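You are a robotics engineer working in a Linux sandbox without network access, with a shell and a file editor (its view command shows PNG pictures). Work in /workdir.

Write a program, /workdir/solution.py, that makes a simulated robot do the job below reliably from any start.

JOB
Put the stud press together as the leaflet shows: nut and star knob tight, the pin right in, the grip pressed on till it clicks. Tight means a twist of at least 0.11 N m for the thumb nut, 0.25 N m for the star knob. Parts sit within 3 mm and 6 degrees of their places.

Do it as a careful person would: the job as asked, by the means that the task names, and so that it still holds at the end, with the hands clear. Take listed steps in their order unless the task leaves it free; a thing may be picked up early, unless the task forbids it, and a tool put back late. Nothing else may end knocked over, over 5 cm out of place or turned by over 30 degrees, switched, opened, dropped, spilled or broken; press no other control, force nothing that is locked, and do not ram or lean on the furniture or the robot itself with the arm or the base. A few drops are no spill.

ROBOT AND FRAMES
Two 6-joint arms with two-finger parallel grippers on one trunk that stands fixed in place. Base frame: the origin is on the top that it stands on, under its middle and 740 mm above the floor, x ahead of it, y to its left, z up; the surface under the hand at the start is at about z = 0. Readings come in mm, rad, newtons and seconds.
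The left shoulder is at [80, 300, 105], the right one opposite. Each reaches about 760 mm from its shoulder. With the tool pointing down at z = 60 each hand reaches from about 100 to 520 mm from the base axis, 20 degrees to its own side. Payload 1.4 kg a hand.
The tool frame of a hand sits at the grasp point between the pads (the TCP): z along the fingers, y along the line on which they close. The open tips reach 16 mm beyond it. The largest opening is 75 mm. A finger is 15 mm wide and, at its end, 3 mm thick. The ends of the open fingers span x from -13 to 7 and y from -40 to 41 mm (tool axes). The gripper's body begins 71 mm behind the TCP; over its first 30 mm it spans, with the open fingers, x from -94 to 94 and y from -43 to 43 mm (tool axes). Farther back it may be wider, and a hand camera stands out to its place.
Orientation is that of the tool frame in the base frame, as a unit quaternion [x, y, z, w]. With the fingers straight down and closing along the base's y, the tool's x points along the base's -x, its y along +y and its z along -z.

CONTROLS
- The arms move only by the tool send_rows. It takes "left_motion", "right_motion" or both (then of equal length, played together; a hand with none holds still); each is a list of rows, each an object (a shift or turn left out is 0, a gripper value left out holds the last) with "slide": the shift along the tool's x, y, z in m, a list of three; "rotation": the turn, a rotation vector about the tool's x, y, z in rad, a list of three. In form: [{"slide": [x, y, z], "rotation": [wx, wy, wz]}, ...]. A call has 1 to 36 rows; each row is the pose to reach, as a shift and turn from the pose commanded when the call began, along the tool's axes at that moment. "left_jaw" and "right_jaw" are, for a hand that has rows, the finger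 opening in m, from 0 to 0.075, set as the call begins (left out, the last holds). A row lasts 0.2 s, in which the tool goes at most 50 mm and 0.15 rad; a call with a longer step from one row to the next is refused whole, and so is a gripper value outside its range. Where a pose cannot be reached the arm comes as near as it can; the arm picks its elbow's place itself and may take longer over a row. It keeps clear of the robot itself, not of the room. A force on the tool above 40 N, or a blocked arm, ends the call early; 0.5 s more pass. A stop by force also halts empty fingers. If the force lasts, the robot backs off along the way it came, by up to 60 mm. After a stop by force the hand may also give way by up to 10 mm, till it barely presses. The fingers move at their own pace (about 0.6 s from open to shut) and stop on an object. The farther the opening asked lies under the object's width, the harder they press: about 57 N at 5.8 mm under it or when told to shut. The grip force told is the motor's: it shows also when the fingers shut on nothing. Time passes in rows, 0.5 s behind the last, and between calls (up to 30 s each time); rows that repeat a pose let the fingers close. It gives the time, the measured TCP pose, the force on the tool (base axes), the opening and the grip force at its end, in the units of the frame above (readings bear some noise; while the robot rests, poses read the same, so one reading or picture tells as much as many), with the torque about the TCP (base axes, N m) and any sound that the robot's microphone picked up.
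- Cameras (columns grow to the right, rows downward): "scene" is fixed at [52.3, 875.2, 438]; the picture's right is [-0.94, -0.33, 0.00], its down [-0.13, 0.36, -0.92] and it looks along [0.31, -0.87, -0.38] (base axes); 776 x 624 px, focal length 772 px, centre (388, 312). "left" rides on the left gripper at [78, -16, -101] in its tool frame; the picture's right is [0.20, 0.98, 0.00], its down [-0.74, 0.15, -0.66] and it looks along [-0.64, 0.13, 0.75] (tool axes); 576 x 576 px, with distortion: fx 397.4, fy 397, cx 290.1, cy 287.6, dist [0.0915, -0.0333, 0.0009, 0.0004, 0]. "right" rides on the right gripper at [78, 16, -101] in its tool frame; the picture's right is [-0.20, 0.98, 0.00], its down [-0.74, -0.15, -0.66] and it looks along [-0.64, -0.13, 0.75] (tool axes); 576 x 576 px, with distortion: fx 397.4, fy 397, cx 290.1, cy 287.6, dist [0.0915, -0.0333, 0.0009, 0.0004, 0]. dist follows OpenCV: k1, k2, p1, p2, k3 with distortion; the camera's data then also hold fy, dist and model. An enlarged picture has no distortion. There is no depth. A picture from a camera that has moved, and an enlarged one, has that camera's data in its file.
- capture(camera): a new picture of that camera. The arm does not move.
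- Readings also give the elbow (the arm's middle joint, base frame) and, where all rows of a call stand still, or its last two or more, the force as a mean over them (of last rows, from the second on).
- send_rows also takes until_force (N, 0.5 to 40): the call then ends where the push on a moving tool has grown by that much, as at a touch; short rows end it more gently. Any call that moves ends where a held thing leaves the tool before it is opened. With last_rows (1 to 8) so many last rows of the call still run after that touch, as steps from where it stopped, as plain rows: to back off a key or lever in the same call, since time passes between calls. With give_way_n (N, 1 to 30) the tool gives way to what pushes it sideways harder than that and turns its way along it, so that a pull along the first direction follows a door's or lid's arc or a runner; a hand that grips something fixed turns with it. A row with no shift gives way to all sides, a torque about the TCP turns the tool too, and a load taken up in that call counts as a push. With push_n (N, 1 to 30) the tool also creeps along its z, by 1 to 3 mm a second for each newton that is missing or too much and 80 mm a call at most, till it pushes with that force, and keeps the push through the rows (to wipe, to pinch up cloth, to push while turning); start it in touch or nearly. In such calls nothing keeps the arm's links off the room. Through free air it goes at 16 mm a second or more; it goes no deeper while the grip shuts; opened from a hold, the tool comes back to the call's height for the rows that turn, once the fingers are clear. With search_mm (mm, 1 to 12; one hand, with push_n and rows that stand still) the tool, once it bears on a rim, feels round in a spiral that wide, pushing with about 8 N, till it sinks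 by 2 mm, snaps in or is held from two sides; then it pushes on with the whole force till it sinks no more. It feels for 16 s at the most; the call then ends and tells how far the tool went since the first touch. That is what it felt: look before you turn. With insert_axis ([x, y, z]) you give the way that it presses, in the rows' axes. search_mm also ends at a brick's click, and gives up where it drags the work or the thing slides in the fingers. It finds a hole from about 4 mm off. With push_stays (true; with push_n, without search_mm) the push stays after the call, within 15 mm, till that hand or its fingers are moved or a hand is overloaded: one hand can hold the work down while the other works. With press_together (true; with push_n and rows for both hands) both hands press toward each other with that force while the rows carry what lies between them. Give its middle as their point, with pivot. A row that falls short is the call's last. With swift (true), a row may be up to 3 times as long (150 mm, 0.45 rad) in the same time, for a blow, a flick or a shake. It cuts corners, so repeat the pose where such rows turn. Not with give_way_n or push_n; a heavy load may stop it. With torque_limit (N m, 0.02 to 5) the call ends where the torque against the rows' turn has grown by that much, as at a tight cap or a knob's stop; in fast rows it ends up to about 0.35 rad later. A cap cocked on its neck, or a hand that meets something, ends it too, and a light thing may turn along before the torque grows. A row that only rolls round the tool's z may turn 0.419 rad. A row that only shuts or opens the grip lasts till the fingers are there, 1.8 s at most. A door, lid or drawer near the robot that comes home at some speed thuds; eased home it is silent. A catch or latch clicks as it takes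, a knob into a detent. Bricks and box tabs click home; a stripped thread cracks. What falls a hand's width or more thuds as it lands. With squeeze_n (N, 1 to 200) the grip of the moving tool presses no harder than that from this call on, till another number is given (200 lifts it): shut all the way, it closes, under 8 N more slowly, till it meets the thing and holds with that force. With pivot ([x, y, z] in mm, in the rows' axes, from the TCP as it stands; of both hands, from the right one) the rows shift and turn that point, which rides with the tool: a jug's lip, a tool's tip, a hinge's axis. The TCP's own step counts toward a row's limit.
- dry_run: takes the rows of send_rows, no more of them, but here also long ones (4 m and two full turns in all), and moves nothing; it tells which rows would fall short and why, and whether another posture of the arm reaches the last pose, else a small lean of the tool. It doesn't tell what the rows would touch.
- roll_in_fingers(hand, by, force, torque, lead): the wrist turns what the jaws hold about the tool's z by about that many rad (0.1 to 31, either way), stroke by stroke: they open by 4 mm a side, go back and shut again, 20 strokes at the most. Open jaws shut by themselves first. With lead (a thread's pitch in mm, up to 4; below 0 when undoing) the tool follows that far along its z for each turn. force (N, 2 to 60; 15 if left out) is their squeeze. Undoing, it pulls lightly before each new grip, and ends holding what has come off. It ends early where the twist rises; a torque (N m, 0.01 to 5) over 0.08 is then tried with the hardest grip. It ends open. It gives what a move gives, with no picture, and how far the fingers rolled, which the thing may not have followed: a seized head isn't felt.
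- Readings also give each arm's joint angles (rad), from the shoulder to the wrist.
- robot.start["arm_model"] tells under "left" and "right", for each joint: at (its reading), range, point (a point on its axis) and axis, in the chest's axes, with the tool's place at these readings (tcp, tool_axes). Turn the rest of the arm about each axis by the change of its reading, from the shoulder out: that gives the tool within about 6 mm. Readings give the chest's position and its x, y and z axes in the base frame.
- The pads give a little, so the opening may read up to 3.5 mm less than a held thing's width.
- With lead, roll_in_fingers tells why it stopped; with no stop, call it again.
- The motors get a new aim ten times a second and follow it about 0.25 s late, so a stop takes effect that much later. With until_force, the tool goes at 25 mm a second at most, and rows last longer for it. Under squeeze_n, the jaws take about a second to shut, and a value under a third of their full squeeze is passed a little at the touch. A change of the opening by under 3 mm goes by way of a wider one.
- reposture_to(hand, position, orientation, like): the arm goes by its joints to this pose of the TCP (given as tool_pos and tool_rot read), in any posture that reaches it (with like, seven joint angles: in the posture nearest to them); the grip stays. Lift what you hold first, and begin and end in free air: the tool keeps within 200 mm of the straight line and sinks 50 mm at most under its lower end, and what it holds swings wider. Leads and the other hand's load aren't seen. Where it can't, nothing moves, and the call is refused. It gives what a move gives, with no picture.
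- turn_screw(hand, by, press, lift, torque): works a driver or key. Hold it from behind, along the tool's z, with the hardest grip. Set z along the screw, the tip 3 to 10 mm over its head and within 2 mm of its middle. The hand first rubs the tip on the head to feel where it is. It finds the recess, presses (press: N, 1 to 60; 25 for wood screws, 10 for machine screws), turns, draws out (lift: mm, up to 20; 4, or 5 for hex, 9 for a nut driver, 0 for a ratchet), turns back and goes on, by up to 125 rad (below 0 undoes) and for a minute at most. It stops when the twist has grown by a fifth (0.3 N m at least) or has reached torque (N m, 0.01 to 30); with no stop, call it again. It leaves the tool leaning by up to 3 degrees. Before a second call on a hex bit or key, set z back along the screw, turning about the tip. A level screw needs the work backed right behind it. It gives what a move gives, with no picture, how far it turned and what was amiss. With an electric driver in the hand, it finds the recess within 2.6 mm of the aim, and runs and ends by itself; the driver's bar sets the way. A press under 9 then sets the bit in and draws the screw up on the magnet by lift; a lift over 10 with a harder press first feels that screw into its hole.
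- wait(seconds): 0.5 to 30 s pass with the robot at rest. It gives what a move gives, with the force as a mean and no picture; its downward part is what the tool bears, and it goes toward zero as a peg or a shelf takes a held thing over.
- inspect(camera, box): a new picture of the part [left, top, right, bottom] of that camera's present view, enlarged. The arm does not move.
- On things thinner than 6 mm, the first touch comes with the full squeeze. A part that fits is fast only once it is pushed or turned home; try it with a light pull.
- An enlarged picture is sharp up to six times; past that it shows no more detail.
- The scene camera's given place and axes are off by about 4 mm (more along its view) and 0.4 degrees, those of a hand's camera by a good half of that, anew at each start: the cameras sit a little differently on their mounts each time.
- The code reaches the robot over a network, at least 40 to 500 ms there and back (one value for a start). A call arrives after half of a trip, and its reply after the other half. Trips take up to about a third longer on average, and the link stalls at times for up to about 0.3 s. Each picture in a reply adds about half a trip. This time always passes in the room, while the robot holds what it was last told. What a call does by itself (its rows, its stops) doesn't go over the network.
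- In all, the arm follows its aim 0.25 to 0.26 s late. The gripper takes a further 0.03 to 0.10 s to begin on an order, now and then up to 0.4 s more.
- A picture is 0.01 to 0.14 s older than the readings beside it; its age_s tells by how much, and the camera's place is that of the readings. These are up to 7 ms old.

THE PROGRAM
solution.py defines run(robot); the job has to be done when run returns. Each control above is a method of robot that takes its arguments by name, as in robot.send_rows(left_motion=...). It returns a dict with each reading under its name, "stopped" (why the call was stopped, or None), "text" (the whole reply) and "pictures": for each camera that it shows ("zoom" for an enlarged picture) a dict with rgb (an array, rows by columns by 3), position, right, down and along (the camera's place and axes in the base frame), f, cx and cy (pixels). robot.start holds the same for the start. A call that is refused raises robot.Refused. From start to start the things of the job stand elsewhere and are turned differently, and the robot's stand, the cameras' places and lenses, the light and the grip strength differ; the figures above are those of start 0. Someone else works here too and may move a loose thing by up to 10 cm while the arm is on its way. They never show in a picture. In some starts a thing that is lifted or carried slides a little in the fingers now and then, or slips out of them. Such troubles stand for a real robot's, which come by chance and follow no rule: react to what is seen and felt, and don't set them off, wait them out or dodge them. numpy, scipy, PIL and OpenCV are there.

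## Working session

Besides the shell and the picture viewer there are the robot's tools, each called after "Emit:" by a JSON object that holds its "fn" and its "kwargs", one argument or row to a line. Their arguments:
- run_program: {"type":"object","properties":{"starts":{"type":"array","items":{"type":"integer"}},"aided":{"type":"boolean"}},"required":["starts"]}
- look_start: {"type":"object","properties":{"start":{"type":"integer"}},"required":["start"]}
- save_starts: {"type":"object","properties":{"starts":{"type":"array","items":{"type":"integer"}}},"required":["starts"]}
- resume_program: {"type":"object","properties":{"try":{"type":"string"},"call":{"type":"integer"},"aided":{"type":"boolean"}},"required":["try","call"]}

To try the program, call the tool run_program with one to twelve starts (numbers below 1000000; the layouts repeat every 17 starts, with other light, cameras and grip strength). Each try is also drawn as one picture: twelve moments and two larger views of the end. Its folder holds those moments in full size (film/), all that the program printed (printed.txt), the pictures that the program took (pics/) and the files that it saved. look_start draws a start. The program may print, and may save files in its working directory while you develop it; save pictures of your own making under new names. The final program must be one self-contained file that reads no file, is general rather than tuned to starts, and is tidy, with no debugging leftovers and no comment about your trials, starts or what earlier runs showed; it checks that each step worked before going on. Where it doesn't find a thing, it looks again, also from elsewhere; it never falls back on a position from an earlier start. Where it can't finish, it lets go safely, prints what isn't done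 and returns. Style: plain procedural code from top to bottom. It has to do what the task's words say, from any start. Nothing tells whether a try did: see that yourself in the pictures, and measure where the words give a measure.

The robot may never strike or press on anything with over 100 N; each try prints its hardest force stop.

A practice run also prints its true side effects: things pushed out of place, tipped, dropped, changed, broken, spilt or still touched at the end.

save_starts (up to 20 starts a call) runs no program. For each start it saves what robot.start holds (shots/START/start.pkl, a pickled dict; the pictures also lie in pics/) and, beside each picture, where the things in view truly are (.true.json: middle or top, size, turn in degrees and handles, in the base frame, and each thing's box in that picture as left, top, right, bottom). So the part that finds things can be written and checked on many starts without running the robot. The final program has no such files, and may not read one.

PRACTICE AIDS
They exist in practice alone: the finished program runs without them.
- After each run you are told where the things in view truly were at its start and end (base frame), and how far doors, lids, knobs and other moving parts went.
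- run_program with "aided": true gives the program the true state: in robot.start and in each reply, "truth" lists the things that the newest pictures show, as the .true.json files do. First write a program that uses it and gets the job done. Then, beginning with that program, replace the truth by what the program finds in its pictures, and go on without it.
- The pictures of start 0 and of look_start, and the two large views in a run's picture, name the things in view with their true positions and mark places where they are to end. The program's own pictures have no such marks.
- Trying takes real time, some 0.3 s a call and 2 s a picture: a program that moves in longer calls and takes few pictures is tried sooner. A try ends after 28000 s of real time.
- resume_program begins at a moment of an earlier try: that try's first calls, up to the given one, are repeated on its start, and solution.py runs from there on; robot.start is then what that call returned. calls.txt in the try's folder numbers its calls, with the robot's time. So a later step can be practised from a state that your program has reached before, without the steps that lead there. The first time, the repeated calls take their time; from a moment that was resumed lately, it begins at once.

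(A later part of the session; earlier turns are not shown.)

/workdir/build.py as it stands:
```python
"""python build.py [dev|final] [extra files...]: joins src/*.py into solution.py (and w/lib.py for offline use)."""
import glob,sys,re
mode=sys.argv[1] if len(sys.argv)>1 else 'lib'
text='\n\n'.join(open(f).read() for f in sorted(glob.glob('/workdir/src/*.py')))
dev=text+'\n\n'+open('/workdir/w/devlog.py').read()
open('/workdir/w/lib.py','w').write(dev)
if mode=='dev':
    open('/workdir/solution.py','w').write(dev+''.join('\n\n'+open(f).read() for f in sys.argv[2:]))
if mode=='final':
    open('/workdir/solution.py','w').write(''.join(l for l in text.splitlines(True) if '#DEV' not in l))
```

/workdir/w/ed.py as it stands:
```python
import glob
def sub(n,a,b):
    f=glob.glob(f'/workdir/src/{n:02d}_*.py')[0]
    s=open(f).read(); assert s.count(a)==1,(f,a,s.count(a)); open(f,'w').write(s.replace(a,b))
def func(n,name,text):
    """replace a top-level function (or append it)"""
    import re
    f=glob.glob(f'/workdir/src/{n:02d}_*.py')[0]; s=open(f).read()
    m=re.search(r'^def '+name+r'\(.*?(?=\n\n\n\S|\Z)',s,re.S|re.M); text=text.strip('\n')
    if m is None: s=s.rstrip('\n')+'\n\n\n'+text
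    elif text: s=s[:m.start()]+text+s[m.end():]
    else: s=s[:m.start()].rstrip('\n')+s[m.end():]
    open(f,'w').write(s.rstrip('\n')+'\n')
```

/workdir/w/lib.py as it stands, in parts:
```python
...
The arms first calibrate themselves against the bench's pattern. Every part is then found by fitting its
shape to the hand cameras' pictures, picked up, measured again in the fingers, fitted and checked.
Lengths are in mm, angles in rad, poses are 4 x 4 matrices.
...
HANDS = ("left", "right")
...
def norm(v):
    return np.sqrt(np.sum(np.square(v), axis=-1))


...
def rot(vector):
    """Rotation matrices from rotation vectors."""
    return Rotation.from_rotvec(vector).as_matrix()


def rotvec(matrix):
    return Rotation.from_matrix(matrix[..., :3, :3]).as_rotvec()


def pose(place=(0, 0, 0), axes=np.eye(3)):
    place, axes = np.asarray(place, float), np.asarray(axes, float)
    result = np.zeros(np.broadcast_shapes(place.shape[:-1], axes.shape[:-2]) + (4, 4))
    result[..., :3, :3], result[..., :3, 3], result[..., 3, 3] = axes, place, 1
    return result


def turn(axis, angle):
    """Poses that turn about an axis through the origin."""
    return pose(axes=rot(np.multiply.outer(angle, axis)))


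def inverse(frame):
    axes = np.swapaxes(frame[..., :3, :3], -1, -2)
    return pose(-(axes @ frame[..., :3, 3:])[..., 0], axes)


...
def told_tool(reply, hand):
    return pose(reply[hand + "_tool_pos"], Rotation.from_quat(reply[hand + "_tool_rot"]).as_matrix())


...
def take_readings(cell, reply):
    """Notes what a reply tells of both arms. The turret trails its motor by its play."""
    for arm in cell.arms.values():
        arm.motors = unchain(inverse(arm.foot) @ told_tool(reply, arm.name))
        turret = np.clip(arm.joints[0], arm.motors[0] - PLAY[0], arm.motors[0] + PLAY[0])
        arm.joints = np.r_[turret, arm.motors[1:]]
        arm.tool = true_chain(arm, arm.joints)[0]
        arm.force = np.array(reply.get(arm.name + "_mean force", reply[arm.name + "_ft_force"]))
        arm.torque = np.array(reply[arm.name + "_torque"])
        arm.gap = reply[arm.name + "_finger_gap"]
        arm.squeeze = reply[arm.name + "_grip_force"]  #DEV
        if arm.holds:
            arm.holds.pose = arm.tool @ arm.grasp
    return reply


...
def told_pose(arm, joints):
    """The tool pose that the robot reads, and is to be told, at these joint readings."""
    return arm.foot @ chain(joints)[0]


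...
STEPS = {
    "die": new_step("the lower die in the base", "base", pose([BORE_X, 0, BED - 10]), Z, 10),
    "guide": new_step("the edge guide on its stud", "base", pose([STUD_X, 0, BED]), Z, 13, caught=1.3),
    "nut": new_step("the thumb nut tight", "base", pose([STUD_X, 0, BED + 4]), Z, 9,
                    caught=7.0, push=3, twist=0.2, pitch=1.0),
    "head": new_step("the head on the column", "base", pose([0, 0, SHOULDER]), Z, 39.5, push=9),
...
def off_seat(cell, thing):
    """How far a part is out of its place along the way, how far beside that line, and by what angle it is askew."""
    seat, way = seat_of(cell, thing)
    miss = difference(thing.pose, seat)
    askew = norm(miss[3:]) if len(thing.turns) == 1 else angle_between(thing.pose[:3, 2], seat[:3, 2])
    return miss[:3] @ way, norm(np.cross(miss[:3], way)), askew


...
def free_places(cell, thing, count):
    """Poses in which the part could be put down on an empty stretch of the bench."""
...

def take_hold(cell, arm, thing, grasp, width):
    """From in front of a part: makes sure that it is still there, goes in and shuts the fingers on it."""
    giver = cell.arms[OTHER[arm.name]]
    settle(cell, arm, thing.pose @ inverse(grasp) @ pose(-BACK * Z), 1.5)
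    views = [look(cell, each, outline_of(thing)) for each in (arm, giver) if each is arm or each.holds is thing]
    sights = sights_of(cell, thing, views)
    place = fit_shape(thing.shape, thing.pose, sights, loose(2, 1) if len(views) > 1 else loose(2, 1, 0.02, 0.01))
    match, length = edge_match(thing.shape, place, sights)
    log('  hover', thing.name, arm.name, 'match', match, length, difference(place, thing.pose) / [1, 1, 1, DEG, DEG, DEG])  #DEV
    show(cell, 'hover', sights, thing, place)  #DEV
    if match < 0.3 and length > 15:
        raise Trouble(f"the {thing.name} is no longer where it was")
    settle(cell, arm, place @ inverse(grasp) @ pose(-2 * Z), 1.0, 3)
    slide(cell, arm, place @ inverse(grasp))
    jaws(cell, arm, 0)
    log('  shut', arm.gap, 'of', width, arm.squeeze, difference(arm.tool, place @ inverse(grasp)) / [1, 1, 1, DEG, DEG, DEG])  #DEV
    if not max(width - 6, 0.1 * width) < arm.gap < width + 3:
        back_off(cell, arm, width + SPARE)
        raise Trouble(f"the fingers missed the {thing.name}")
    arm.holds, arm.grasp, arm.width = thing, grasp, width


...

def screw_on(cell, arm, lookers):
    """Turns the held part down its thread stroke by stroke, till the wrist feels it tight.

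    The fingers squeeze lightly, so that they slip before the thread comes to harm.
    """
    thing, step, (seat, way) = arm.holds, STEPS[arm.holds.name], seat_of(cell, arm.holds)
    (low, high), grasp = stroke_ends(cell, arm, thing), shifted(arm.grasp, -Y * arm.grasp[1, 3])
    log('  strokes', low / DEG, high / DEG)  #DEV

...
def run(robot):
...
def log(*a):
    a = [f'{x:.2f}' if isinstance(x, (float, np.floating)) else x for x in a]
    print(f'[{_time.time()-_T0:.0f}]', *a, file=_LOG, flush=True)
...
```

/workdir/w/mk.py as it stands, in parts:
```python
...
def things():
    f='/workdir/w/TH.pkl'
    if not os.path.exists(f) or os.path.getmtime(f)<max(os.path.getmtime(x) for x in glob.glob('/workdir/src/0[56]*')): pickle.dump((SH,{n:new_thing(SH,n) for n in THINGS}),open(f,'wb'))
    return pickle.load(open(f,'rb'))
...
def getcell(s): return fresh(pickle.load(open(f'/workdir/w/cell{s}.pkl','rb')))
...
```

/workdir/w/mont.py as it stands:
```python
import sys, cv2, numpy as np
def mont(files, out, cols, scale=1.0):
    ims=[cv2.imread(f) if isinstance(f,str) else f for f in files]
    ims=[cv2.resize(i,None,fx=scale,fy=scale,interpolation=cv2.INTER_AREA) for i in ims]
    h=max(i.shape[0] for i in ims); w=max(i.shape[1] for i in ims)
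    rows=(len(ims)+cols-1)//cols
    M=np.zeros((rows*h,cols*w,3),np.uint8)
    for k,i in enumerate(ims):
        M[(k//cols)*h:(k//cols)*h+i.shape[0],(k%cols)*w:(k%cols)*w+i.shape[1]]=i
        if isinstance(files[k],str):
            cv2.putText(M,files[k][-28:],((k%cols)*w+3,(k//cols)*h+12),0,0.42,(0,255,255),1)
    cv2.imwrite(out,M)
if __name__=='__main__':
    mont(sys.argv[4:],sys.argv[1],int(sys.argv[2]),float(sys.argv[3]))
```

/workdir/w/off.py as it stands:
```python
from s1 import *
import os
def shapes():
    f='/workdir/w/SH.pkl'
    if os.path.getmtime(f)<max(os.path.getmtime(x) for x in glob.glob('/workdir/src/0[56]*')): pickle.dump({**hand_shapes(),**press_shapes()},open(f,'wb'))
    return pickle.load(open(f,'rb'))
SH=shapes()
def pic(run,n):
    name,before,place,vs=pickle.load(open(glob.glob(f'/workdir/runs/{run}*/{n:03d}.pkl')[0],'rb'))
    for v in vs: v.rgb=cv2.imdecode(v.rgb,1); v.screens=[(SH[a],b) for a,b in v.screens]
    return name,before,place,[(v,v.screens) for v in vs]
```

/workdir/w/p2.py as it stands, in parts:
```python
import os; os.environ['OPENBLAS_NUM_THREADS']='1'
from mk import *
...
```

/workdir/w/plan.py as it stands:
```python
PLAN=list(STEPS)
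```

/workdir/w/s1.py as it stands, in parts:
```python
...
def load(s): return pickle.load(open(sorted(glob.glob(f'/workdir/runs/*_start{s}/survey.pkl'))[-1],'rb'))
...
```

Emit:
{"fn": "run_program", "kwargs": {
  "starts": [0,7]
}}

```text
start 0: the program crashed; ended at 0 s after 0 calls; force stops 0; side effects: none; picture: runs/010_start0/film.png
truly, at the start (base frame, mm): lower die middle [425.0, 359.0, 37.0], turned -81.0 degrees; edge guide middle [337.0, 425.0, 10.0], turned -94.0 degrees; press head middle [447.0, -68.0, 48.0], turned -49.0 degrees; return spring middle [338.0, 317.0, 13.0], turned -55.0 degrees; press ram middle [432.0, 314.0, 58.0], turned -81.0 degrees; press lever middle [257.0, -181.0, 16.0], turned 9.0 degrees; pivot pin middle [469.0, 104.0, 22.0], turned -27.0 degrees; thumb nut middle [336.0, 230.0, 12.0], turned 84.0 degrees; star knob middle [219.0, 165.0, 13.0], turned 68.0 degrees; lever grip middle [312.0, -162.0, 23.0], turned 9.0 degrees; parts block middle [432.0, 314.0, 18.0], turned -81.0 degrees; lever rest middle [283.0, -167.0, 9.0], turned -81.0 degrees; press leaflet middle [630.0, 71.0, 133.0], turned -91.0 degrees
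truly, at the end (base frame, mm): lower die middle [425.0, 359.0, 37.0], turned -81.0 degrees; edge guide middle [337.0, 425.0, 10.0], turned -94.0 degrees; press head middle [447.0, -68.0, 48.0], turned -49.0 degrees; return spring middle [338.0, 317.0, 13.0], turned -55.0 degrees; press ram middle [432.0, 314.0, 58.0], turned -81.0 degrees; press lever middle [257.0, -181.0, 16.0], turned 9.0 degrees; pivot pin middle [469.0, 104.0, 22.0], turned -27.0 degrees; thumb nut middle [336.0, 230.0, 12.0], turned 84.0 degrees; star knob middle [219.0, 165.0, 13.0], turned 68.0 degrees; lever grip middle [312.0, -162.0, 23.0], turned 9.0 degrees; parts block middle [432.0, 314.0, 18.0], turned -81.0 degrees; lever rest middle [283.0, -167.0, 9.0], turned -81.0 degrees; press leaflet middle [630.0, 71.0, 133.0], turned -91.0 degrees
Traceback (most recent call last):
  File "solution.py", line 2143, in run
    get_bearings(cell)
    ~~~~~~~~~~~~^^^^^^
  File "solution.py", line 2124, in get_bearings
    swing(cell, arm, np.array([0, -0.2, 1.26, 1.6, 0, 0]), jaw=4)
    ~~~~~^^^^^^^^^^^^^^^^^^^^^^^^^^^^^^^^^^^^^^^^^^^^^^^^^^^^^^^^
  File "solution.py", line 291, in swing
    trace(cell, arm, joints[[*marks, -1, -1]], **options)
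    ~~~~~^^^^^^^^^^^^^^^^^^^^^^^^^^^^^^^^^^^^^^^^^^^^^^^^
  File "solution.py", line 268, in trace
    lead = arm.trim + yielding(joints, arm.grasp[:3, 3] if arm.holds else 12 * Z, push)
                      ~~~~~~~~^^^^^^^^^^^^^^^^^^^^^^^^^^^^^^^^^^^^^^^^^^^^^^^^^^^^^^^^^
  File "solution.py", line 181, in yielding
    places = apply(chain(joints[..., None, :] + 1e-3 * np.eye(7, 6, -1))[0], point)
                   ~~~~~^^^^^^^^^^^^^^^^^^^^^^^^^^^^^^^^^^^^^^^^^^^^^^^^
  File "solution.py", line 118, in chain
    axes = (rot(joints[..., :1] * Z) @ rot(pitch[..., 2:] * Y)
            ~~~^^^^^^^^^^^^^^^^^^^^^
  File "solution.py", line 42, in rot
    return Rotation.from_rotvec(vector).as_matrix()
           ~~~~~~~~~~~~~~~~~~~~^^^^^^^^
  File "scipy/spatial/transform/_rotation.pyx", line 1280, in scipy.spatial.transform._rotation.Rotation.from_rotvec
ValueError: Expected `rot_vec` to have shape (3,) or (N, 3), got (8, 7, 3)

start 7: the program crashed; ended at 0 s after 0 calls; force stops 0; side effects: none; picture: runs/010_start7/film.png
truly, at the start (base frame, mm): lower die middle [298.0, 217.0, 37.0], turned -63.0 degrees; edge guide middle [460.0, 62.0, 10.0], turned -72.0 degrees; press head middle [143.0, -199.0, 48.0], turned 86.0 degrees; return spring middle [427.0, -90.0, 13.0], turned -3.0 degrees; press ram middle [318.0, 177.0, 58.0], turned -63.0 degrees; press lever middle [221.0, -293.0, 16.0], turned -9.0 degrees; pivot pin middle [478.0, -39.0, 22.0], turned 102.0 degrees; thumb nut middle [181.0, 152.0, 12.0], turned 34.0 degrees; star knob middle [198.0, -49.0, 13.0], turned -164.0 degrees; lever grip middle [279.0, -292.0, 23.0], turned -9.0 degrees; letter s type middle [375.0, 433.0, 24.0], turned -90.0 degrees; parts block middle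 [318.0, 177.0, 18.0], turned -63.0 degrees; lever rest middle [249.0, -288.0, 9.0], turned -99.0 degrees; type stick middle [375.0, 475.0, 9.0], turned -90.0 degrees; type stick middle [280.0, 475.0, 9.0], turned -90.0 degrees; letter z type middle [280.0, 517.0, 24.0], turned -90.0 degrees
truly, at the end (base frame, mm): lower die middle [298.0, 217.0, 37.0], turned -63.0 degrees; edge guide middle [460.0, 62.0, 10.0], turned -72.0 degrees; press head middle [143.0, -199.0, 48.0], turned 86.0 degrees; return spring middle [427.0, -90.0, 13.0], turned -3.0 degrees; press ram middle [318.0, 177.0, 58.0], turned -63.0 degrees; press lever middle [221.0, -293.0, 16.0], turned -9.0 degrees; pivot pin middle [478.0, -39.0, 22.0], turned 102.0 degrees; thumb nut middle [181.0, 152.0, 12.0], turned 34.0 degrees; star knob middle [198.0, -49.0, 13.0], turned -164.0 degrees; lever grip middle [279.0, -292.0, 23.0], turned -9.0 degrees; letter s type middle [375.0, 433.0, 24.0], turned -90.0 degrees; parts block middle [318.0, 177.0, 18.0], turned -63.0 degrees; lever rest middle [249.0, -288.0, 9.0], turned -99.0 degrees; type stick middle [375.0, 475.0, 9.0], turned -90.0 degrees; type stick middle [280.0, 475.0, 9.0], turned -90.0 degrees; letter z type middle [280.0, 517.0, 24.0], turned -90.0 degrees
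Traceback (most recent call last):
  File "solution.py", line 2143, in run
    get_bearings(cell)
    ~~~~~~~~~~~~^^^^^^
  File "solution.py", line 2124, in get_bearings
    swing(cell, arm, np.array([0, -0.2, 1.26, 1.6, 0, 0]), jaw=4)
    ~~~~~^^^^^^^^^^^^^^^^^^^^^^^^^^^^^^^^^^^^^^^^^^^^^^^^^^^^^^^^
  File "solution.py", line 291, in swing
    trace(cell, arm, joints[[*marks, -1, -1]], **options)
    ~~~~~^^^^^^^^^^^^^^^^^^^^^^^^^^^^^^^^^^^^^^^^^^^^^^^^
  File "solution.py", line 268, in trace
    lead = arm.trim + yielding(joints, arm.grasp[:3, 3] if arm.holds else 12 * Z, push)
                      ~~~~~~~~^^^^^^^^^^^^^^^^^^^^^^^^^^^^^^^^^^^^^^^^^^^^^^^^^^^^^^^^^
  File "solution.py", line 181, in yielding
    places = apply(chain(joints[..., None, :] + 1e-3 * np.eye(7, 6, -1))[0], point)
                   ~~~~~^^^^^^^^^^^^^^^^^^^^^^^^^^^^^^^^^^^^^^^^^^^^^^^^
  File "solution.py", line 118, in chain
    axes = (rot(joints[..., :1] * Z) @ rot(pitch[..., 2:] * Y)
            ~~~^^^^^^^^^^^^^^^^^^^^^
  File "solution.py", line 42, in rot
    return Rotation.from_rotvec(vector).as_matrix()
           ~~~~~~~~~~~~~~~~~~~~^^^^^^^^
  File "scipy/spatial/transform/_rotation.pyx", line 1280, in scipy.spatial.transform._rotation.Rotation.from_rotvec
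ValueError: Expected `rot_vec` to have shape (3,) or (N, 3), got (8, 7, 3)
```

```bash
cd /workdir/w && cat > e3.py <<'E'
from ed import *
sub(1,'return Rotation.from_rotvec(vector).as_matrix()','return Rotation.from_rotvec(np.reshape(vector, (-1, 3))).as_matrix().reshape(*np.shape(vector), 3)')
E
python3 e3.py; cd ..; python3 build.py dev w/plan.py; cd w; cat > mock.py <<'E'
"""python mock.py layout [slip probability] [seed]: the control flow with a perfect robot and no real vision"""
import os; os.environ['OPENBLAS_NUM_THREADS']='1'
from mk import *
import lib, inspect as I
R=np.random.default_rng(int(sys.argv[3]) if len(sys.argv)>3 else 0); P=float(sys.argv[2]) if len(sys.argv)>2 else 0
class Mock:
    Refused=RuntimeError
    def __init__(s,cell,start): s.cell=cell; s.start=start; s.gap={h:4. for h in HANDS}; s.n=0; s.t=0; s.pics=0
    def reply(s):
        r={'stopped':None,'text':'','t':s.t,'pictures':{}}
        for h,a in s.cell.arms.items():
            T=told_pose(a,a.meant); r.update({h+'_tool_pos':T[:3,3],h+'_tool_rot':Rotation.from_matrix(T[:3,:3]).as_quat(),h+'_ft_force':[0,0,0],h+'_torque':[0,0,0],h+'_finger_gap':s.gap[h],h+'_grip_force':0})
        return r
    def wait(s,seconds): return s.reply()
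    def send_rows(s,**k):
        s.n+=1; h='left' if 'left_motion' in k else 'right'; rows=k[h+'_motion']; s.t+=.2*len(rows)+.8
        assert 1<=len(rows)<=36
        T=np.r_[[np.eye(4)],pose(1000*np.array([r['slide'] for r in rows]),rot(np.array([r['rotation'] for r in rows])))]; d=inverse(T[:-1])@T[1:]
        assert norm(d[:,:3,3]).max()<50 and norm(rotvec(d)).max()<.15,(norm(d[:,:3,3]),norm(rotvec(d)))
        fr={}; f=sys._getframe()
        while f: fr.setdefault(f.f_code.co_name,f.f_locals); f=f.f_back
        if h+'_jaw' in k:
            s.gap[h]=k[h+'_jaw']*1000
            if s.gap[h]==0: s.gap[h]=(fr['take_hold']['width'] if 'take_hold' in fr else s.cell.arms[h].width)-1
        a=s.cell.arms[h]
        if a.holds and R.random()<P: s.gap[h]=0.; print('MOCK slip in',[n for n in fr][1:7])
        r=s.reply()
        if 'screw_on' in fr and fr['screw_on'].get('out',9)<0: r[h+'_torque']=[0,0,.6]
        if a.holds and a.holds.name=='grip' and off_seat(s.cell,a.holds)[0]<.5: r['text']='a click'
        return r
    def pic(s,h):
        s.pics+=1; s.t+=.5; a=s.cell.arms[h]; C=told_pose(a,a.meant)@a.mount
        return dict(s.start['pictures'][h],position=C[:3,3],right=C[:3,0],down=C[:3,1],along=C[:3,2])
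    def capture(s,camera): return {'pictures':{camera:s.pic(camera)}}
    def inspect(s,camera,box): assert min(box)>=0 and max(box)<=576; return {'pictures':{'zoom':s.pic(camera)}}
def fake_search(cell,views,*a):
    for t in cell.things.values():
        if t.pose is None: t.pose=np.eye(4); t.pose=free_places(cell,t,30)[0]; t.checked=False
for s in map(int,sys.argv[1].split(',')):
    cell=getcell(s); cell.things['base'].fitted=cell.things['base'].checked=True
    t=cell.things['spring']
    if t.pose[2,2]<0: t.pose=t.pose@pose([0,0,26])@turn(X,np.pi)
    cell.robot=m=Mock(cell,pickle.load(open(f'/workdir/shots/{s}/start.pkl','rb')))
    def quiet(*a):
        if a[0].strip() in os.environ.get('SHOW','TROUBLE').split(','): log(*a)
    lib.__dict__.update(PLAN=list(STEPS),resumed=lambda r:cell,snapshot=lambda *a:None,log=quiet,search=fake_search,
        fit_shape=lambda shape,place,*a:place if len(a)<4 else a[3],edge_match=lambda *a:(.8,100))
    take_readings(cell,m.reply()); t0=time.time(); lib.run(m)
    print('LAYOUT',s,'unfitted',[n for n in STEPS if not cell.things[n].fitted],'calls',m.n,'pics',m.pics,'t',int(m.t),'cpu',int(time.time()-t0),flush=True)
E
(python3 mock.py 0,3 > mk1.log 2>&1 & python3 mock.py 7,8 > mk2.log 2>&1; wait); tail -n 20 mk1.log mk2.log
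```

```text
==> mk1.log <==
LAYOUT 0 unfitted [] calls 323 pics 129 t 1014 cpu 86
LAYOUT 3 unfitted [] calls 337 pics 128 t 1047 cpu 87

==> mk2.log <==
LAYOUT 7 unfitted [] calls 390 pics 150 t 1198 cpu 112
LAYOUT 8 unfitted [] calls 335 pics 140 t 1041 cpu 69
```

Emit:
{"fn": "run_program", "kwargs": {
  "starts": [0,7]
}}

```text
start 0: the program ran to its end; ended at 1830 s after 619 calls; force stops 0; side effects: press star is still touched; picture: runs/011_start0/film.png
truly, at the start (base frame, mm): lower die middle [425.0, 359.0, 37.0], turned -81.0 degrees; edge guide middle [337.0, 425.0, 10.0], turned -94.0 degrees; press head middle [447.0, -68.0, 48.0], turned -49.0 degrees; return spring middle [338.0, 317.0, 13.0], turned -55.0 degrees; press ram middle [432.0, 314.0, 58.0], turned -81.0 degrees; press lever middle [257.0, -181.0, 16.0], turned 9.0 degrees; pivot pin middle [469.0, 104.0, 22.0], turned -27.0 degrees; thumb nut middle [336.0, 230.0, 12.0], turned 84.0 degrees; star knob middle [219.0, 165.0, 13.0], turned 68.0 degrees; lever grip middle [312.0, -162.0, 23.0], turned 9.0 degrees; parts block middle [432.0, 314.0, 18.0], turned -81.0 degrees; lever rest middle [283.0, -167.0, 9.0], turned -81.0 degrees; press leaflet middle [630.0, 71.0, 133.0], turned -91.0 degrees
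truly, at the end (base frame, mm): lower die middle [350.0, 52.0, 25.0], turned 155.0 degrees; edge guide middle [350.0, 94.0, 34.0], turned -92.0 degrees; press head middle [350.0, 98.0, 153.0], turned -90.0 degrees; return spring middle [338.0, 317.0, 13.0], turned -55.0 degrees; press ram middle [432.0, 314.0, 58.0], turned -81.0 degrees; press lever middle [257.0, -181.0, 16.0], turned 9.0 degrees; pivot pin middle [469.0, 104.0, 22.0], turned -27.0 degrees; thumb nut middle [350.0, 97.0, 40.0], turned -56.0 degrees; star knob middle [349.0, 141.0, 157.0], turned 128.0 degrees; lever grip middle [312.0, -162.0, 23.0], turned 9.0 degrees; parts block middle [432.0, 314.0, 18.0], turned -81.0 degrees; lever rest middle [283.0, -167.0, 9.0], turned -81.0 degrees; press leaflet middle [630.0, 71.0, 133.0], turned -91.0 degrees
the knob would not come tight
something is in the left hand's way

start 7: the program ran to its end; ended at 714 s after 295 calls; force stops 0; side effects: none; picture: runs/011_start7/film.png
truly, at the start (base frame, mm): lower die middle [298.0, 217.0, 37.0], turned -63.0 degrees; edge guide middle [460.0, 62.0, 10.0], turned -72.0 degrees; press head middle [143.0, -199.0, 48.0], turned 86.0 degrees; return spring middle [427.0, -90.0, 13.0], turned -3.0 degrees; press ram middle [318.0, 177.0, 58.0], turned -63.0 degrees; press lever middle [221.0, -293.0, 16.0], turned -9.0 degrees; pivot pin middle [478.0, -39.0, 22.0], turned 102.0 degrees; thumb nut middle [181.0, 152.0, 12.0], turned 34.0 degrees; star knob middle [198.0, -49.0, 13.0], turned -164.0 degrees; lever grip middle [279.0, -292.0, 23.0], turned -9.0 degrees; letter s type middle [375.0, 433.0, 24.0], turned -90.0 degrees; parts block middle [318.0, 177.0, 18.0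], turned -63.0 degrees; lever rest middle [249.0, -288.0, 9.0], turned -99.0 degrees; type stick middle [375.0, 475.0, 9.0], turned -90.0 degrees; type stick middle [280.0, 475.0, 9.0], turned -90.0 degrees; letter z type middle [280.0, 517.0, 24.0], turned -90.0 degrees
truly, at the end (base frame, mm): lower die middle [350.0, -98.0, 25.0], turned -77.0 degrees; edge guide middle [351.0, -56.0, 34.0], turned -90.0 degrees; press head middle [143.0, -199.0, 48.0], turned 86.0 degrees; return spring middle [427.0, -90.0, 13.0], turned -3.0 degrees; press ram middle [318.0, 177.0, 58.0], turned -63.0 degrees; press lever middle [221.0, -293.0, 16.0], turned -9.0 degrees; pivot pin middle [478.0, -39.0, 22.0], turned 102.0 degrees; thumb nut middle [219.0, 231.0, 12.0], turned -106.0 degrees; star knob middle [198.0, -49.0, 13.0], turned -164.0 degrees; lever grip middle [279.0, -292.0, 23.0], turned -9.0 degrees; parts block middle [318.0, 177.0, 18.0], turned -63.0 degrees; lever rest middle [249.0, -288.0, 9.0], turned -99.0 degrees; letter s type middle [375.0, 433.0, 24.0], turned -90.0 degrees; letter l type middle [280.0, 475.0, 24.0], turned -90.0 degrees; type stick middle [280.0, 475.0, 9.0], turned -90.0 degrees; figure four type middle [375.0, 475.0, 24.0], turned 90.0 degrees
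the nut is no longer where it was
no way was found to get the nut to its place
```

```bash
cd /workdir; X='settle\|anchor\|SNAP h\|close\| hover \|shut' W=140 w/L 011_start0 'before die' 'XXXX' | awk '/ turn /{n++; if(n%4!=0 && $4>0.6) next} {print}' | head -130
```

```text
[210] SNAP before die call 88 t 257.00 cpu 55.51
[222] plan die 3.47 pick_up left 0
[238] grasp die 1 match 0.90 [-1.63 -0.33 1.5 0.01 -0.04 0.] gap 18.30
[239] plan die 0.15 None left 0
[257] grasp die 2 match 0.75 [1.25 -0.57 -1.95 0.03 -0.05 0.01] gap 18.30
[261] line [-0.99 -0.55 -0.71 0. 0.06 0.15]
[265] grasp die 2 match 0.82 [-1.57 0.39 1.72 -0.1 0.82 0.01] gap 18.30
[265] line [-1.22 1.19 2.08 -1.03 -0.04 0.24]
[268] line [2.59 -0.54 -1.37 0.72 0.04 0.2]
[273] grasp die 2 match 0.84 [0.9 1.03 -0.16 -0.05 0.07 0.01] gap 18.30
[274] line [-1.85 -0.96 -0.95 0.16 0.18 -0.09]
[276] line [0.74 -0.38 1.4 0.02 -0.3 -0.17]
[280] grasp die 2 match 0.83 [-0.83 -1.12 0.13 0.02 -0.15 0.01] gap 18.30
[280] line [-0.41 1.36 -1.19 0.28 0.29 0.09]
[283] line [1.47 0.14 -0.33 -0.15 -0.33 0.04]
[288] grasp die 2 match 0.82 [0.88 0.92 -0.03 0.04 0.33 0.01] gap 18.30
[288] line [-2.24 -1.12 -0.92 -0.49 0.07 0.11]
[291] feed 0.00 5.29 [0.05 0.66 5.29 -0.19 -0.2 0.55] [0. 0. -0.] [0.39 0.26 -0.14]
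[293] feed 0 -0.42 [-0.22 0.5 -0.42 -0.35 -0.22 0.55] [0. 0. -0.] [0.86 -1.29 2.67]
[299] seated die match 0.82 [-0.33 0.29 0.68] [-0.11 0.26 -0.33 0.5 -0.46 -1.7]
[300] SNAP before guide call 138 t 364.50 cpu 63.88
[316] plan guide 1.95 pick_up left 0
[331] grasp guide 1 match 0.87 [-1.54 -0.43 1.29 0.04 -0.49 -0.04] gap 3.00
[332] plan guide 0.30 None left 0
[363] grasp guide 2 match 0.84 [0.76 -0.19 -1.63 1.11 0.33 -1.04] gap 3.00
[368] line [-1.74 -1.63 -1.6 0.24 0.46 -0.21]
[373] grasp guide 2 match 0.82 [-0.16 -1.52 0.55 -0.58 -0.3 0.47] gap 3.00
[373] line [-0.04 1.72 -0.1 -0.71 0.13 0.37]
[376] line [0.79 -0.68 -0.41 0.34 -0.28 -0.02]
[381] grasp guide 2 match 0.80 [-0.42 0.25 -0.04 -0.06 0.36 -0.26] gap 3.00
[381] line [-0.69 -0.64 -0.76 0.26 -0.37 -0.46]
[384] line [-0.22 -0.09 0.67 -0.07 0.4 0.11]
[387] feed 0.00 8.41 [-0.34 -0. 8.41 -0.05 -0.28 -0.14] [0. 0. -0.] [0.43 -0.18 0.13]
[388] feed 0 0.11 [-0.53 0.17 0.11 0.07 -0.06 -0.18] [0. 0. -0.] [-1.58 1.11 -0.6]
[393] seated guide match 0.87 [0.04 0.37 1.04] [-0.35 -0.12 0.04 -0.07 -0.49 -0.92]
[395] SNAP before nut call 183 t 472.60 cpu 77.22
[411] plan nut 2.31 pick_up left 0
[428] grasp nut 1 match 0.85 [-0.93 -0.3 2.36 0.02 0.54 0.] gap 19.80
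[429] plan nut 0.72 None left 0
[450] grasp nut 2 match 0.82 [0.32 -0.39 -1.71 0.03 -1.64 0.01] gap 19.80
[455] line [0.64 -0.95 0.21 -0.04 -0.15 0.1]
[460] grasp nut 2 match 0.80 [-0.34 -0.63 0.76 0.11 2.22 0.03] gap 19.80
[460] line [-0.18 -0.08 0.24 -2.14 -1.15 0.21]
[463] line [1.01 0.87 0.25 1.54 0.82 0.3]
[468] grasp nut 2 match 0.80 [0.59 0.11 0.01 0.03 0.25 0.03] gap 19.80
[468] line [-0.62 -1.31 -0.39 -0.22 -0.03 -0.35]
[471] line [-0.06 0.13 -0.32 0.15 0.06 -0.05]
[474] feed 0.00 8.02 [0.8 -0.29 8.02 -0.05 -0.12 0.05] [0. -0. 0.] [1.47 -0.87 4.39]
[476] feed 3.00 7.60 [0.5 -0.48 7.6 -0.21 -0.16 0.04] [0. -0. 0.] [-0.53 0.21 4.26]
[478] feed 0.00 7.97 [0.37 -0.87 7.97 -0.26 -0.26 -0.21] [0.01 -0.07 0.] [1.27 -0.54 4.07]
[479] feed 3.00 7.60 [0.31 -0.45 7.6 -0.11 -0.22 -0.12] [0.01 -0.07 0.] [0.05 -0.18 5.23]
[482] feed 0.00 5.73 [-0.89 -0.11 5.73 -0.15 -0.06 0.] [-0.21 0.21 -0.] [1.65 -0.68 1.93]
[483] feed 0 5.39 [-0.7 -0.14 5.39 -0.27 -0.26 0.02] [-0.21 0.21 -0.] [2.57 -1.87 5.86]
[485] feed 3 5.01 [-0.8 -0.19 5.01 -0.21 -0.16 0.11] [-0.21 0.21 -0.] [-0.04 0.69 3.19]
[485] strokes -64.00 0.00
[517] turn 3 4.30 twist 0.02 0.03 [0.71 -1.08 1.09] 19.90 10.70 [0.01 -0. 0.05 -0. -0.13 0.46]
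[540] seated nut match 0.83 [5.25 0.72 0.99] [-0.54 0.48 5.25 0.71 0.69 6.39]
[556] turn 7 4.89 twist -0.01 0.00 [-0.18 -0.44 3.17] 19.90 11.50 [-0.13 0.62 0.54 0.24 0.31 0.27]
[590] turn 11 4.18 twist 0.04 0.05 [1.1 -0.9 0.28] 19.90 10.60 [-0. -0.16 -0.04 0.1 -0.2 0.45]
[595] seated nut match 0.83 [4.26 0.8 1.37] [-0.65 0.47 4.26 0.85 1.07 7.97]
[628] turn 15 3.55 twist -0.01 0.00 [-0.64 0.33 0.03] 19.90 9.50 [-0.19 -0.05 -0.05 -0.02 -0.22 0.]
[651] seated nut match 0.82 [3.29 0.85 1.4] [-0.65 0.55 3.29 1.03 0.95 8.22]
[664] turn 19 2.93 twist 0.01 0.03 [1.22 -0.87 1.29] 19.80 14.70 [-0.16 -0.03 -0.14 0.17 -0.25 0.29]
[699] turn 23 2.22 twist -0.01 -0.00 [1.13 -1.4 1.6] 19.80 14.10 [-0.2 -0.18 0.18 -0.15 -0.32 0.24]
[703] seated nut match 0.81 [2.38 0.82 1.05] [-0.63 0.53 2.38 0.74 0.75 9.16]
[733] turn 27 1.67 twist 0.01 0.02 [0.31 -0.93 0.92] 19.80 15.30 [-0.16 -0.41 0.45 -0.29 -0.27 0.54]
[750] seated nut match 0.81 [1.2 0.87 1.02] [-0.68 0.55 1.2 0.75 0.7 8.71]
[762] turn 31 0.85 twist -0.02 -0.01 [0.42 -0.72 0.72] 19.80 14.60 [-0.11 -0.31 0.32 -0.26 -0.28 0.23]
[777] turn 33 0.49 twist -0.06 -0.05 [0.45 -0.76 0.61] 19.80 14.40 [-0.12 -0.38 0.12 -0.07 -0.5 0.07]
[783] turn 34 0.31 twist 0.01 0.02 [0.37 -0.9 0.88] 19.80 14.70 [-0.25 -0.6 0.63 -0.58 -0.42 0.19]
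[791] turn 35 0.13 twist 0.06 0.07 [1.01 -1.36 0.82] 19.80 14.70 [-0.31 -0.46 0.36 -0.22 -0.49 0.55]
[795] seated nut match 0.82 [0.2 0.74 0.75] [-0.57 0.47 0.2 0.62 0.42 9.3]
[800] turn 36 0.02 twist 0.01 0.02 [0.95 -1.1 0.85] 20.20 10.60 [-0.37 -0.6 0.48 -0.42 -0.06 0.32]
[808] turn 37 -0.16 twist 0.04 0.05 [1.18 -0.92 0.58] 19.90 14.00 [-0.42 -0.51 0.3 -0.27 -0.21 0.02]
[815] turn 38 -0.33 twist -0.01 -0.00 [1.4 -1.1 0.7] 20.20 11.10 [-0.34 -0.69 0.6 -0.56 -0.01 0.45]
[822] turn 39 -0.51 twist 0.02 0.03 [1.55 -1.59 0.99] 20.20 10.80 [-0.37 -0.58 0.34 -0.3 -0.06 0.06]
[828] turn 40 -0.69 twist 0.01 0.02 [0.06 0.07 0.12] 19.90 16.90 [-0.32 -0.48 0.22 -0.18 -0.1 0.11]
[835] turn 41 -0.87 twist 0.04 0.05 [0.93 -0.71 0.97] 19.90 22.00 [-0.3 -0.51 0.47 -0.34 0.03 0.91]
[839] seated nut match 0.83 [0.16 0.66 0.7] [-0.56 0.36 0.16 0.43 0.56 10.8]
[844] turn 42 -0.02 twist -0.00 0.01 [0.4 -0.24 0.65] 19.90 21.30 [-0.5 -0.38 0.21 -0.13 -0.39 0.36]
[850] turn 43 -0.19 twist 0.05 0.06 [0.8 -0.64 0.54] 19.90 21.80 [-0.41 -0.34 0.19 -0.06 -0.17 0.45]
[858] turn 44 -0.37 twist 0.17 0.18 [-0.85 -0.87 0.73] 19.60 23.00 [-0.23 -0.55 0.68 -0.4 -1.35 0.92]
[867] turn 45 -0.55 twist 0.49 0.50 [-0.72 -3.98 2.03] 18.90 31.60 [-0.18 -0.47 0.63 0.15 -1.58 3.19]
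[871] seated nut match 0.80 [0.24 0.52 0.34] [-0.42 0.32 0.24 0.18 0.3 10.36]
[877] seated nut match 0.75 [-0.28 0.63 0.76] [-0.61 0.14 -0.28 0.04 0.76 4.45]
[878] SNAP before head call 386 t 1090.30 cpu 86.58
[891] plan head 0.68 pick_up left 0
[911] grasp head 1 match 0.72 [0.92 -0.53 2.16 0.07 0.34 0.05] gap 25.00
[911] plan head -0.20 None left 0
[934] grasp head 2 match 0.69 [0.82 0.25 0.58 -0.15 0.16 0.26] gap 25.00
[939] line [-1.67 1.1 0.05 0.19 0.15 0.25]
[946] grasp head 2 match 0.61 [0.29 -0.15 -0.72 -0.05 1.51 -0.23] gap 25.00
[946] line [-0.04 -0.91 -0.65 -1.53 -0.12 -0.2]
[950] line [0.43 0.2 -0.1 1.24 0.08 0.32]
[957] grasp head 2 match 0.62 [0.4 0.08 1.75 -0.08 -1.28 0.06] gap 25.00
[957] line [-0.9 0.43 1.71 1.95 0.12 -0.36]
[963] line [0.6 -0.24 -2.21 -1.01 -0.15 -0.05]
[969] grasp head 2 match 0.65 [0.31 -0.52 -0.68 0. -0.13 -0.28] gap 25.00
[969] line [0.33 -0.04 -0.25 -0.17 0.01 0.11]
[972] feed 0.00 38.72 [-0.36 -0.38 38.72 -0.17 -0.54 -0.28] [0. -0. 0.] [1.86 0.21 -2.]
[974] feed 3.00 32.01 [-1.24 1.84 32.01 0.84 0.56 -0.1] [0. -0. 0.] [-0.56 -0.04 -5.3]
[976] feed 0.00 23.76 [-0.79 1.29 23.76 0.58 0.23 -0.03] [0. -0. 0.] [1.9 -0.65 -3.77]
[978] feed 0 15.73 [-0.65 1.78 15.73 0.77 0.4 0.11] [0. -0. 0.] [1.6 -0.34 -3.69]
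[980] feed 0 8.51 [-0.71 1.51 8.51 0.7 0.39 0.32] [0. -0. 0.] [1.69 0.05 -3.78]
[982] feed 0 0.98 [-0.82 1.31 0.98 0.7 0.39 0.32] [0. -0. 0.] [0.51 0.24 -3.96]
[984] feed 0 0.84 [-0.79 1.31 0.84 0.7 0.24 0.38] [0. -0. 0.] [1.66 0.85 -1.28]
[986] feed 3 0.06 [-1.31 0.98 0.06 0.6 0.35 0.41] [0. -0. 0.] [-1.03 1.22 -1.13]
[992] seated head match 0.74 [1.57 0.72 1.37] [-0.51 0.52 1.57 1.26 0.1 0.53]
[993] SNAP before knob call 441 t 1213.80 cpu 92.63
[1006] plan knob 1.94 pick_up left 0
[1021] grasp knob 1 match 0.68 [-1.22 -0.39 2.36 0.02 -0.51 -0.01] gap 35.10
[1021] plan knob 0.27 None left 0
[1039] grasp knob 2 match 0.66 [1.96 -0.9 -2.26 0.32 1.42 0.38] gap 35.10
[1044] line [-0.16 -0.67 0.53 0.1 -0.09 -0.1]
[1048] grasp knob 2 match 0.66 [0.03 -0.01 -0.02 0.16 0.09 0.26] gap 35.10
[1048] line [-0.22 -0.33 -1.03 -0.03 0.06 0.24]
[1051] line [0.28 0.08 0.72 -0.02 0.1 -0.29]
[1053] feed 0.00 8.65 [-0.75 0.18 8.65 0.04 -0.09 0.05] [-0. 0. -0.] [0.78 -0.7 3.13]
[1055] feed 0 8.40 [-0.35 0.61 8.4 -0.02 -0.56 -0.13] [-0. 0. -0.] [0.63 -1.16 4.9]
[1056] feed 3 8.10 [-0.67 0.47 8.1 0.01 -0.44 -0.33] [-0. 0. -0.] [-1.28 1.13 2.11]
[1057] strokes -112.00 4.00
[1070] turn 1 7.29 twist -0.01 0.02 [-1.91 0.19 2.21] 36.10 15.10 [-0. 1.22 -0.25 0.4 -0.29 0.31]
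[1084] seated knob match 0.46 [7.99 0.53 3.3] [0.24 -0.47 7.99 -1.6 -2.89 9.]
[1109] turn 5 6.78 twist 0.00 0.05 [-1.61 0.18 1.85] 35.80 15.00 [0.09 1.3 -0.31 1.12 -0.25 0.19]
[1115] seated knob match 0.47 [6.62 0.38 3.06] [0.19 -0.32 6.62 -1.19 -2.83 22.37]
[1144] seated knob match 0.62 [5.1 0.94 0.33] [0.3 0.9 5.1 -0.03 0.35 46.95]
[1150] turn 9 4.70 twist 0.02 0.06 [-2.12 0.76 0.28] 36.70 8.50 [-0.07 0.66 -0.73 0.16 0.29 0.17]
[1172] seated knob match 0.62 [3.74 0.95 0.7] [0.41 0.86 3.74 0.07 0.75 59.42]
[1186] turn 13 2.94 twist 0.00 0.04 [-2.13 0.4 -0.08] 36.90 8.60 [0.11 0.34 -0.48 0.38 0.66 0.16]
[1202] seated knob match 0.65 [2.71 1.04 0.57] [0.27 1. 2.7 0.28 0.56 69.44]
```

```bash
cd /workdir && X='settle\|anchor\|hunt' W=140 w/L 011_start7 'before nut' 'XXXX' | head -30
```

```text
[432] SNAP before nut call 193 t 467.00 cpu 113.85
[447] close nut 2 match 0.88 [-0.39 0.14 1.15 0. 0.01 -2.07] [170.67 151.45 1.11]
[448] plan nut 3.83 pick_up right 0
[457] hover nut right match 0.02 97.56 [-1.69 -1.34 -0. 0. -0. 0.01]
[457] TROUBLE the nut is no longer where it was
[457] SNAP before nut call 208 t 507.00 cpu 117.51
[472] close nut 2 match 0.03 [0.28 -1.2 24.07 -173.14 -49.21 0.03] [170.95 150.25 25.17]
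[615] close nut 2 match 0.93 [0.18 -0.44 0.69 -0. 0. -3.53] [208.51 230.2 24.65]
[631] plan nut inf pick_up left 90
[631] TROUBLE no way was found to get the nut to its place
```

```bash
cd /workdir && X='settle\|anchor\|SNAP h\|close\| hover \|shut' W=140 w/L 011_start0 'turn 13 2.94' 'XXXX' | tail -n +3 | awk '/ turn /{n++; if(n%3!=0) next} {print}'| head -50; ls runs/011_start7/*nut*.jpg | tail -3;  ls runs/011_start0/*knob*.jpg | tail -8; grep ' line' runs/009_start7/log.txt | head -8 | cut -c1-80;  grep ' line' runs/011_start7/log.txt | head -12 | cut -c1-80
```

```text
[1202] seated knob match 0.65 [2.71 1.04 0.57] [0.27 1. 2.7 0.28 0.56 69.44]
[1227] turn 17 1.50 twist -0.00 0.03 [-2.53 0.87 0.07] 37.30 10.70 [0.05 0.56 -0.75 0.45 0.48 0.18]
[1231] seated knob match 0.69 [1.44 1.01 0.41] [0.2 0.99 1.44 0.15 0.45 84.63]
[1255] turn 20 0.23 twist 0.16 0.20 [-0.57 -1.03 0.08] 36.80 11.00 [0.04 0.22 -0.42 0.43 -0.4 1.33]
[1260] seated knob match 0.63 [1.01 0.98 0.53] [0.4 0.89 1.01 0.55 0.36 118.59]
[1282] turn 23 -0.20 twist 0.13 0.17 [-0.16 -0.64 0.35] 36.50 10.60 [0.1 0.08 -0.27 0.43 0.1 1.57]
[1287] seated knob match 0.63 [1.04 1.01 0.6] [0.46 0.9 1.04 0.7 0.05 113.82]
[1309] turn 26 -0.17 twist 0.10 0.14 [-1.21 0.12 0.11] 36.50 9.80 [0.04 0.23 -0.47 0.69 0.31 1.93]
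[1313] seated knob match 0.64 [1.08 0.74 0.58] [0.17 0.72 1.08 0.67 0. 112.73]
[1337] turn 29 -0.13 twist 0.19 0.24 [-1.63 0. 0.52] 36.40 9.00 [-0.03 0.32 -0.53 0.67 0.15 1.34]
[1342] seated knob match 0.65 [1.17 0.58 0.61] [0.02 0.58 1.17 0.7 0.11 111.93]
[1369] turn 32 -0.04 twist 0.15 0.20 [-1.11 -0.03 -0.25] 36.10 11.30 [-0.01 0.32 -0.4 0.68 0.59 1.75]
[1375] seated knob match 0.65 [1.12 0.74 0.55] [-0.09 0.73 1.12 0.61 0.21 110.62]
[1389] TROUBLE the knob would not come tight
[1392] SNAP before knob call 602 t 1788.60 cpu 105.70
[1405] plan knob 1.85 pick_up left 0
[1419] TROUBLE something is in the left hand's way
runs/011_start7/019_hover_nut.jpg
runs/011_start7/020_close_nut.jpg
runs/011_start7/021_close_nut.jpg
runs/011_start0/051_seated_knob.jpg
runs/011_start0/052_seated_knob.jpg
runs/011_start0/053_seated_knob.jpg
runs/011_start0/054_seated_knob.jpg
runs/011_start0/055_seated_knob.jpg
runs/011_start0/056_seated_knob.jpg
runs/011_start0/057_close_knob.jpg
runs/011_start0/058_hover_knob.jpg
[236]    line [ 0.16  0.36 -2.22  0.48 -0.15 -0.03]
[240]    line [ 0.61 -0.54  0.12 -0.09 -0.23  0.02]
[242]    line [ 0.38 -0.43  2.67 -0.31  0.23 -0.14]
[245]    line [-0.16 -0.04 -2.38  0.11  0.01  0.49]
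[247]    line [-0.86  0.05  0.31  0.12  0.14 -0.31]
[250]    line [ 1.43  0.95 -0.14  0.07 -0.48  0.07]
[257]    line [ 0.29 -0.1  -0.03 -0.03  0.31  0.07]
[261]    line [-0.55  0.18 -0.17 -0.28 -0.06  0.45]
[316]    line [-1.9  -0.08 -2.62 -0.01  0.   -0.28]
[319]    line [-1.03 -1.67 -1.02  0.13 -0.4  -0.14]
[322]    line [-0.46  0.13 -0.31  0.04  0.11 -0.04]
[417]    line [ 0.42 -0.16  3.25 -0.36 -0.54  0.17]
[422]    line [ 0.02 -0.28 -0.58 -0.4  -0.25  0.04]
```

```bash
cd /workdir && python3 w/mont.py w/m.png 1 1 runs/011_start7/021_close_nut.jpg runs/011_start0/055_seated_knob.jpg runs/011_start0/0*_seated_head.jpg
```

```text
(no output)
```

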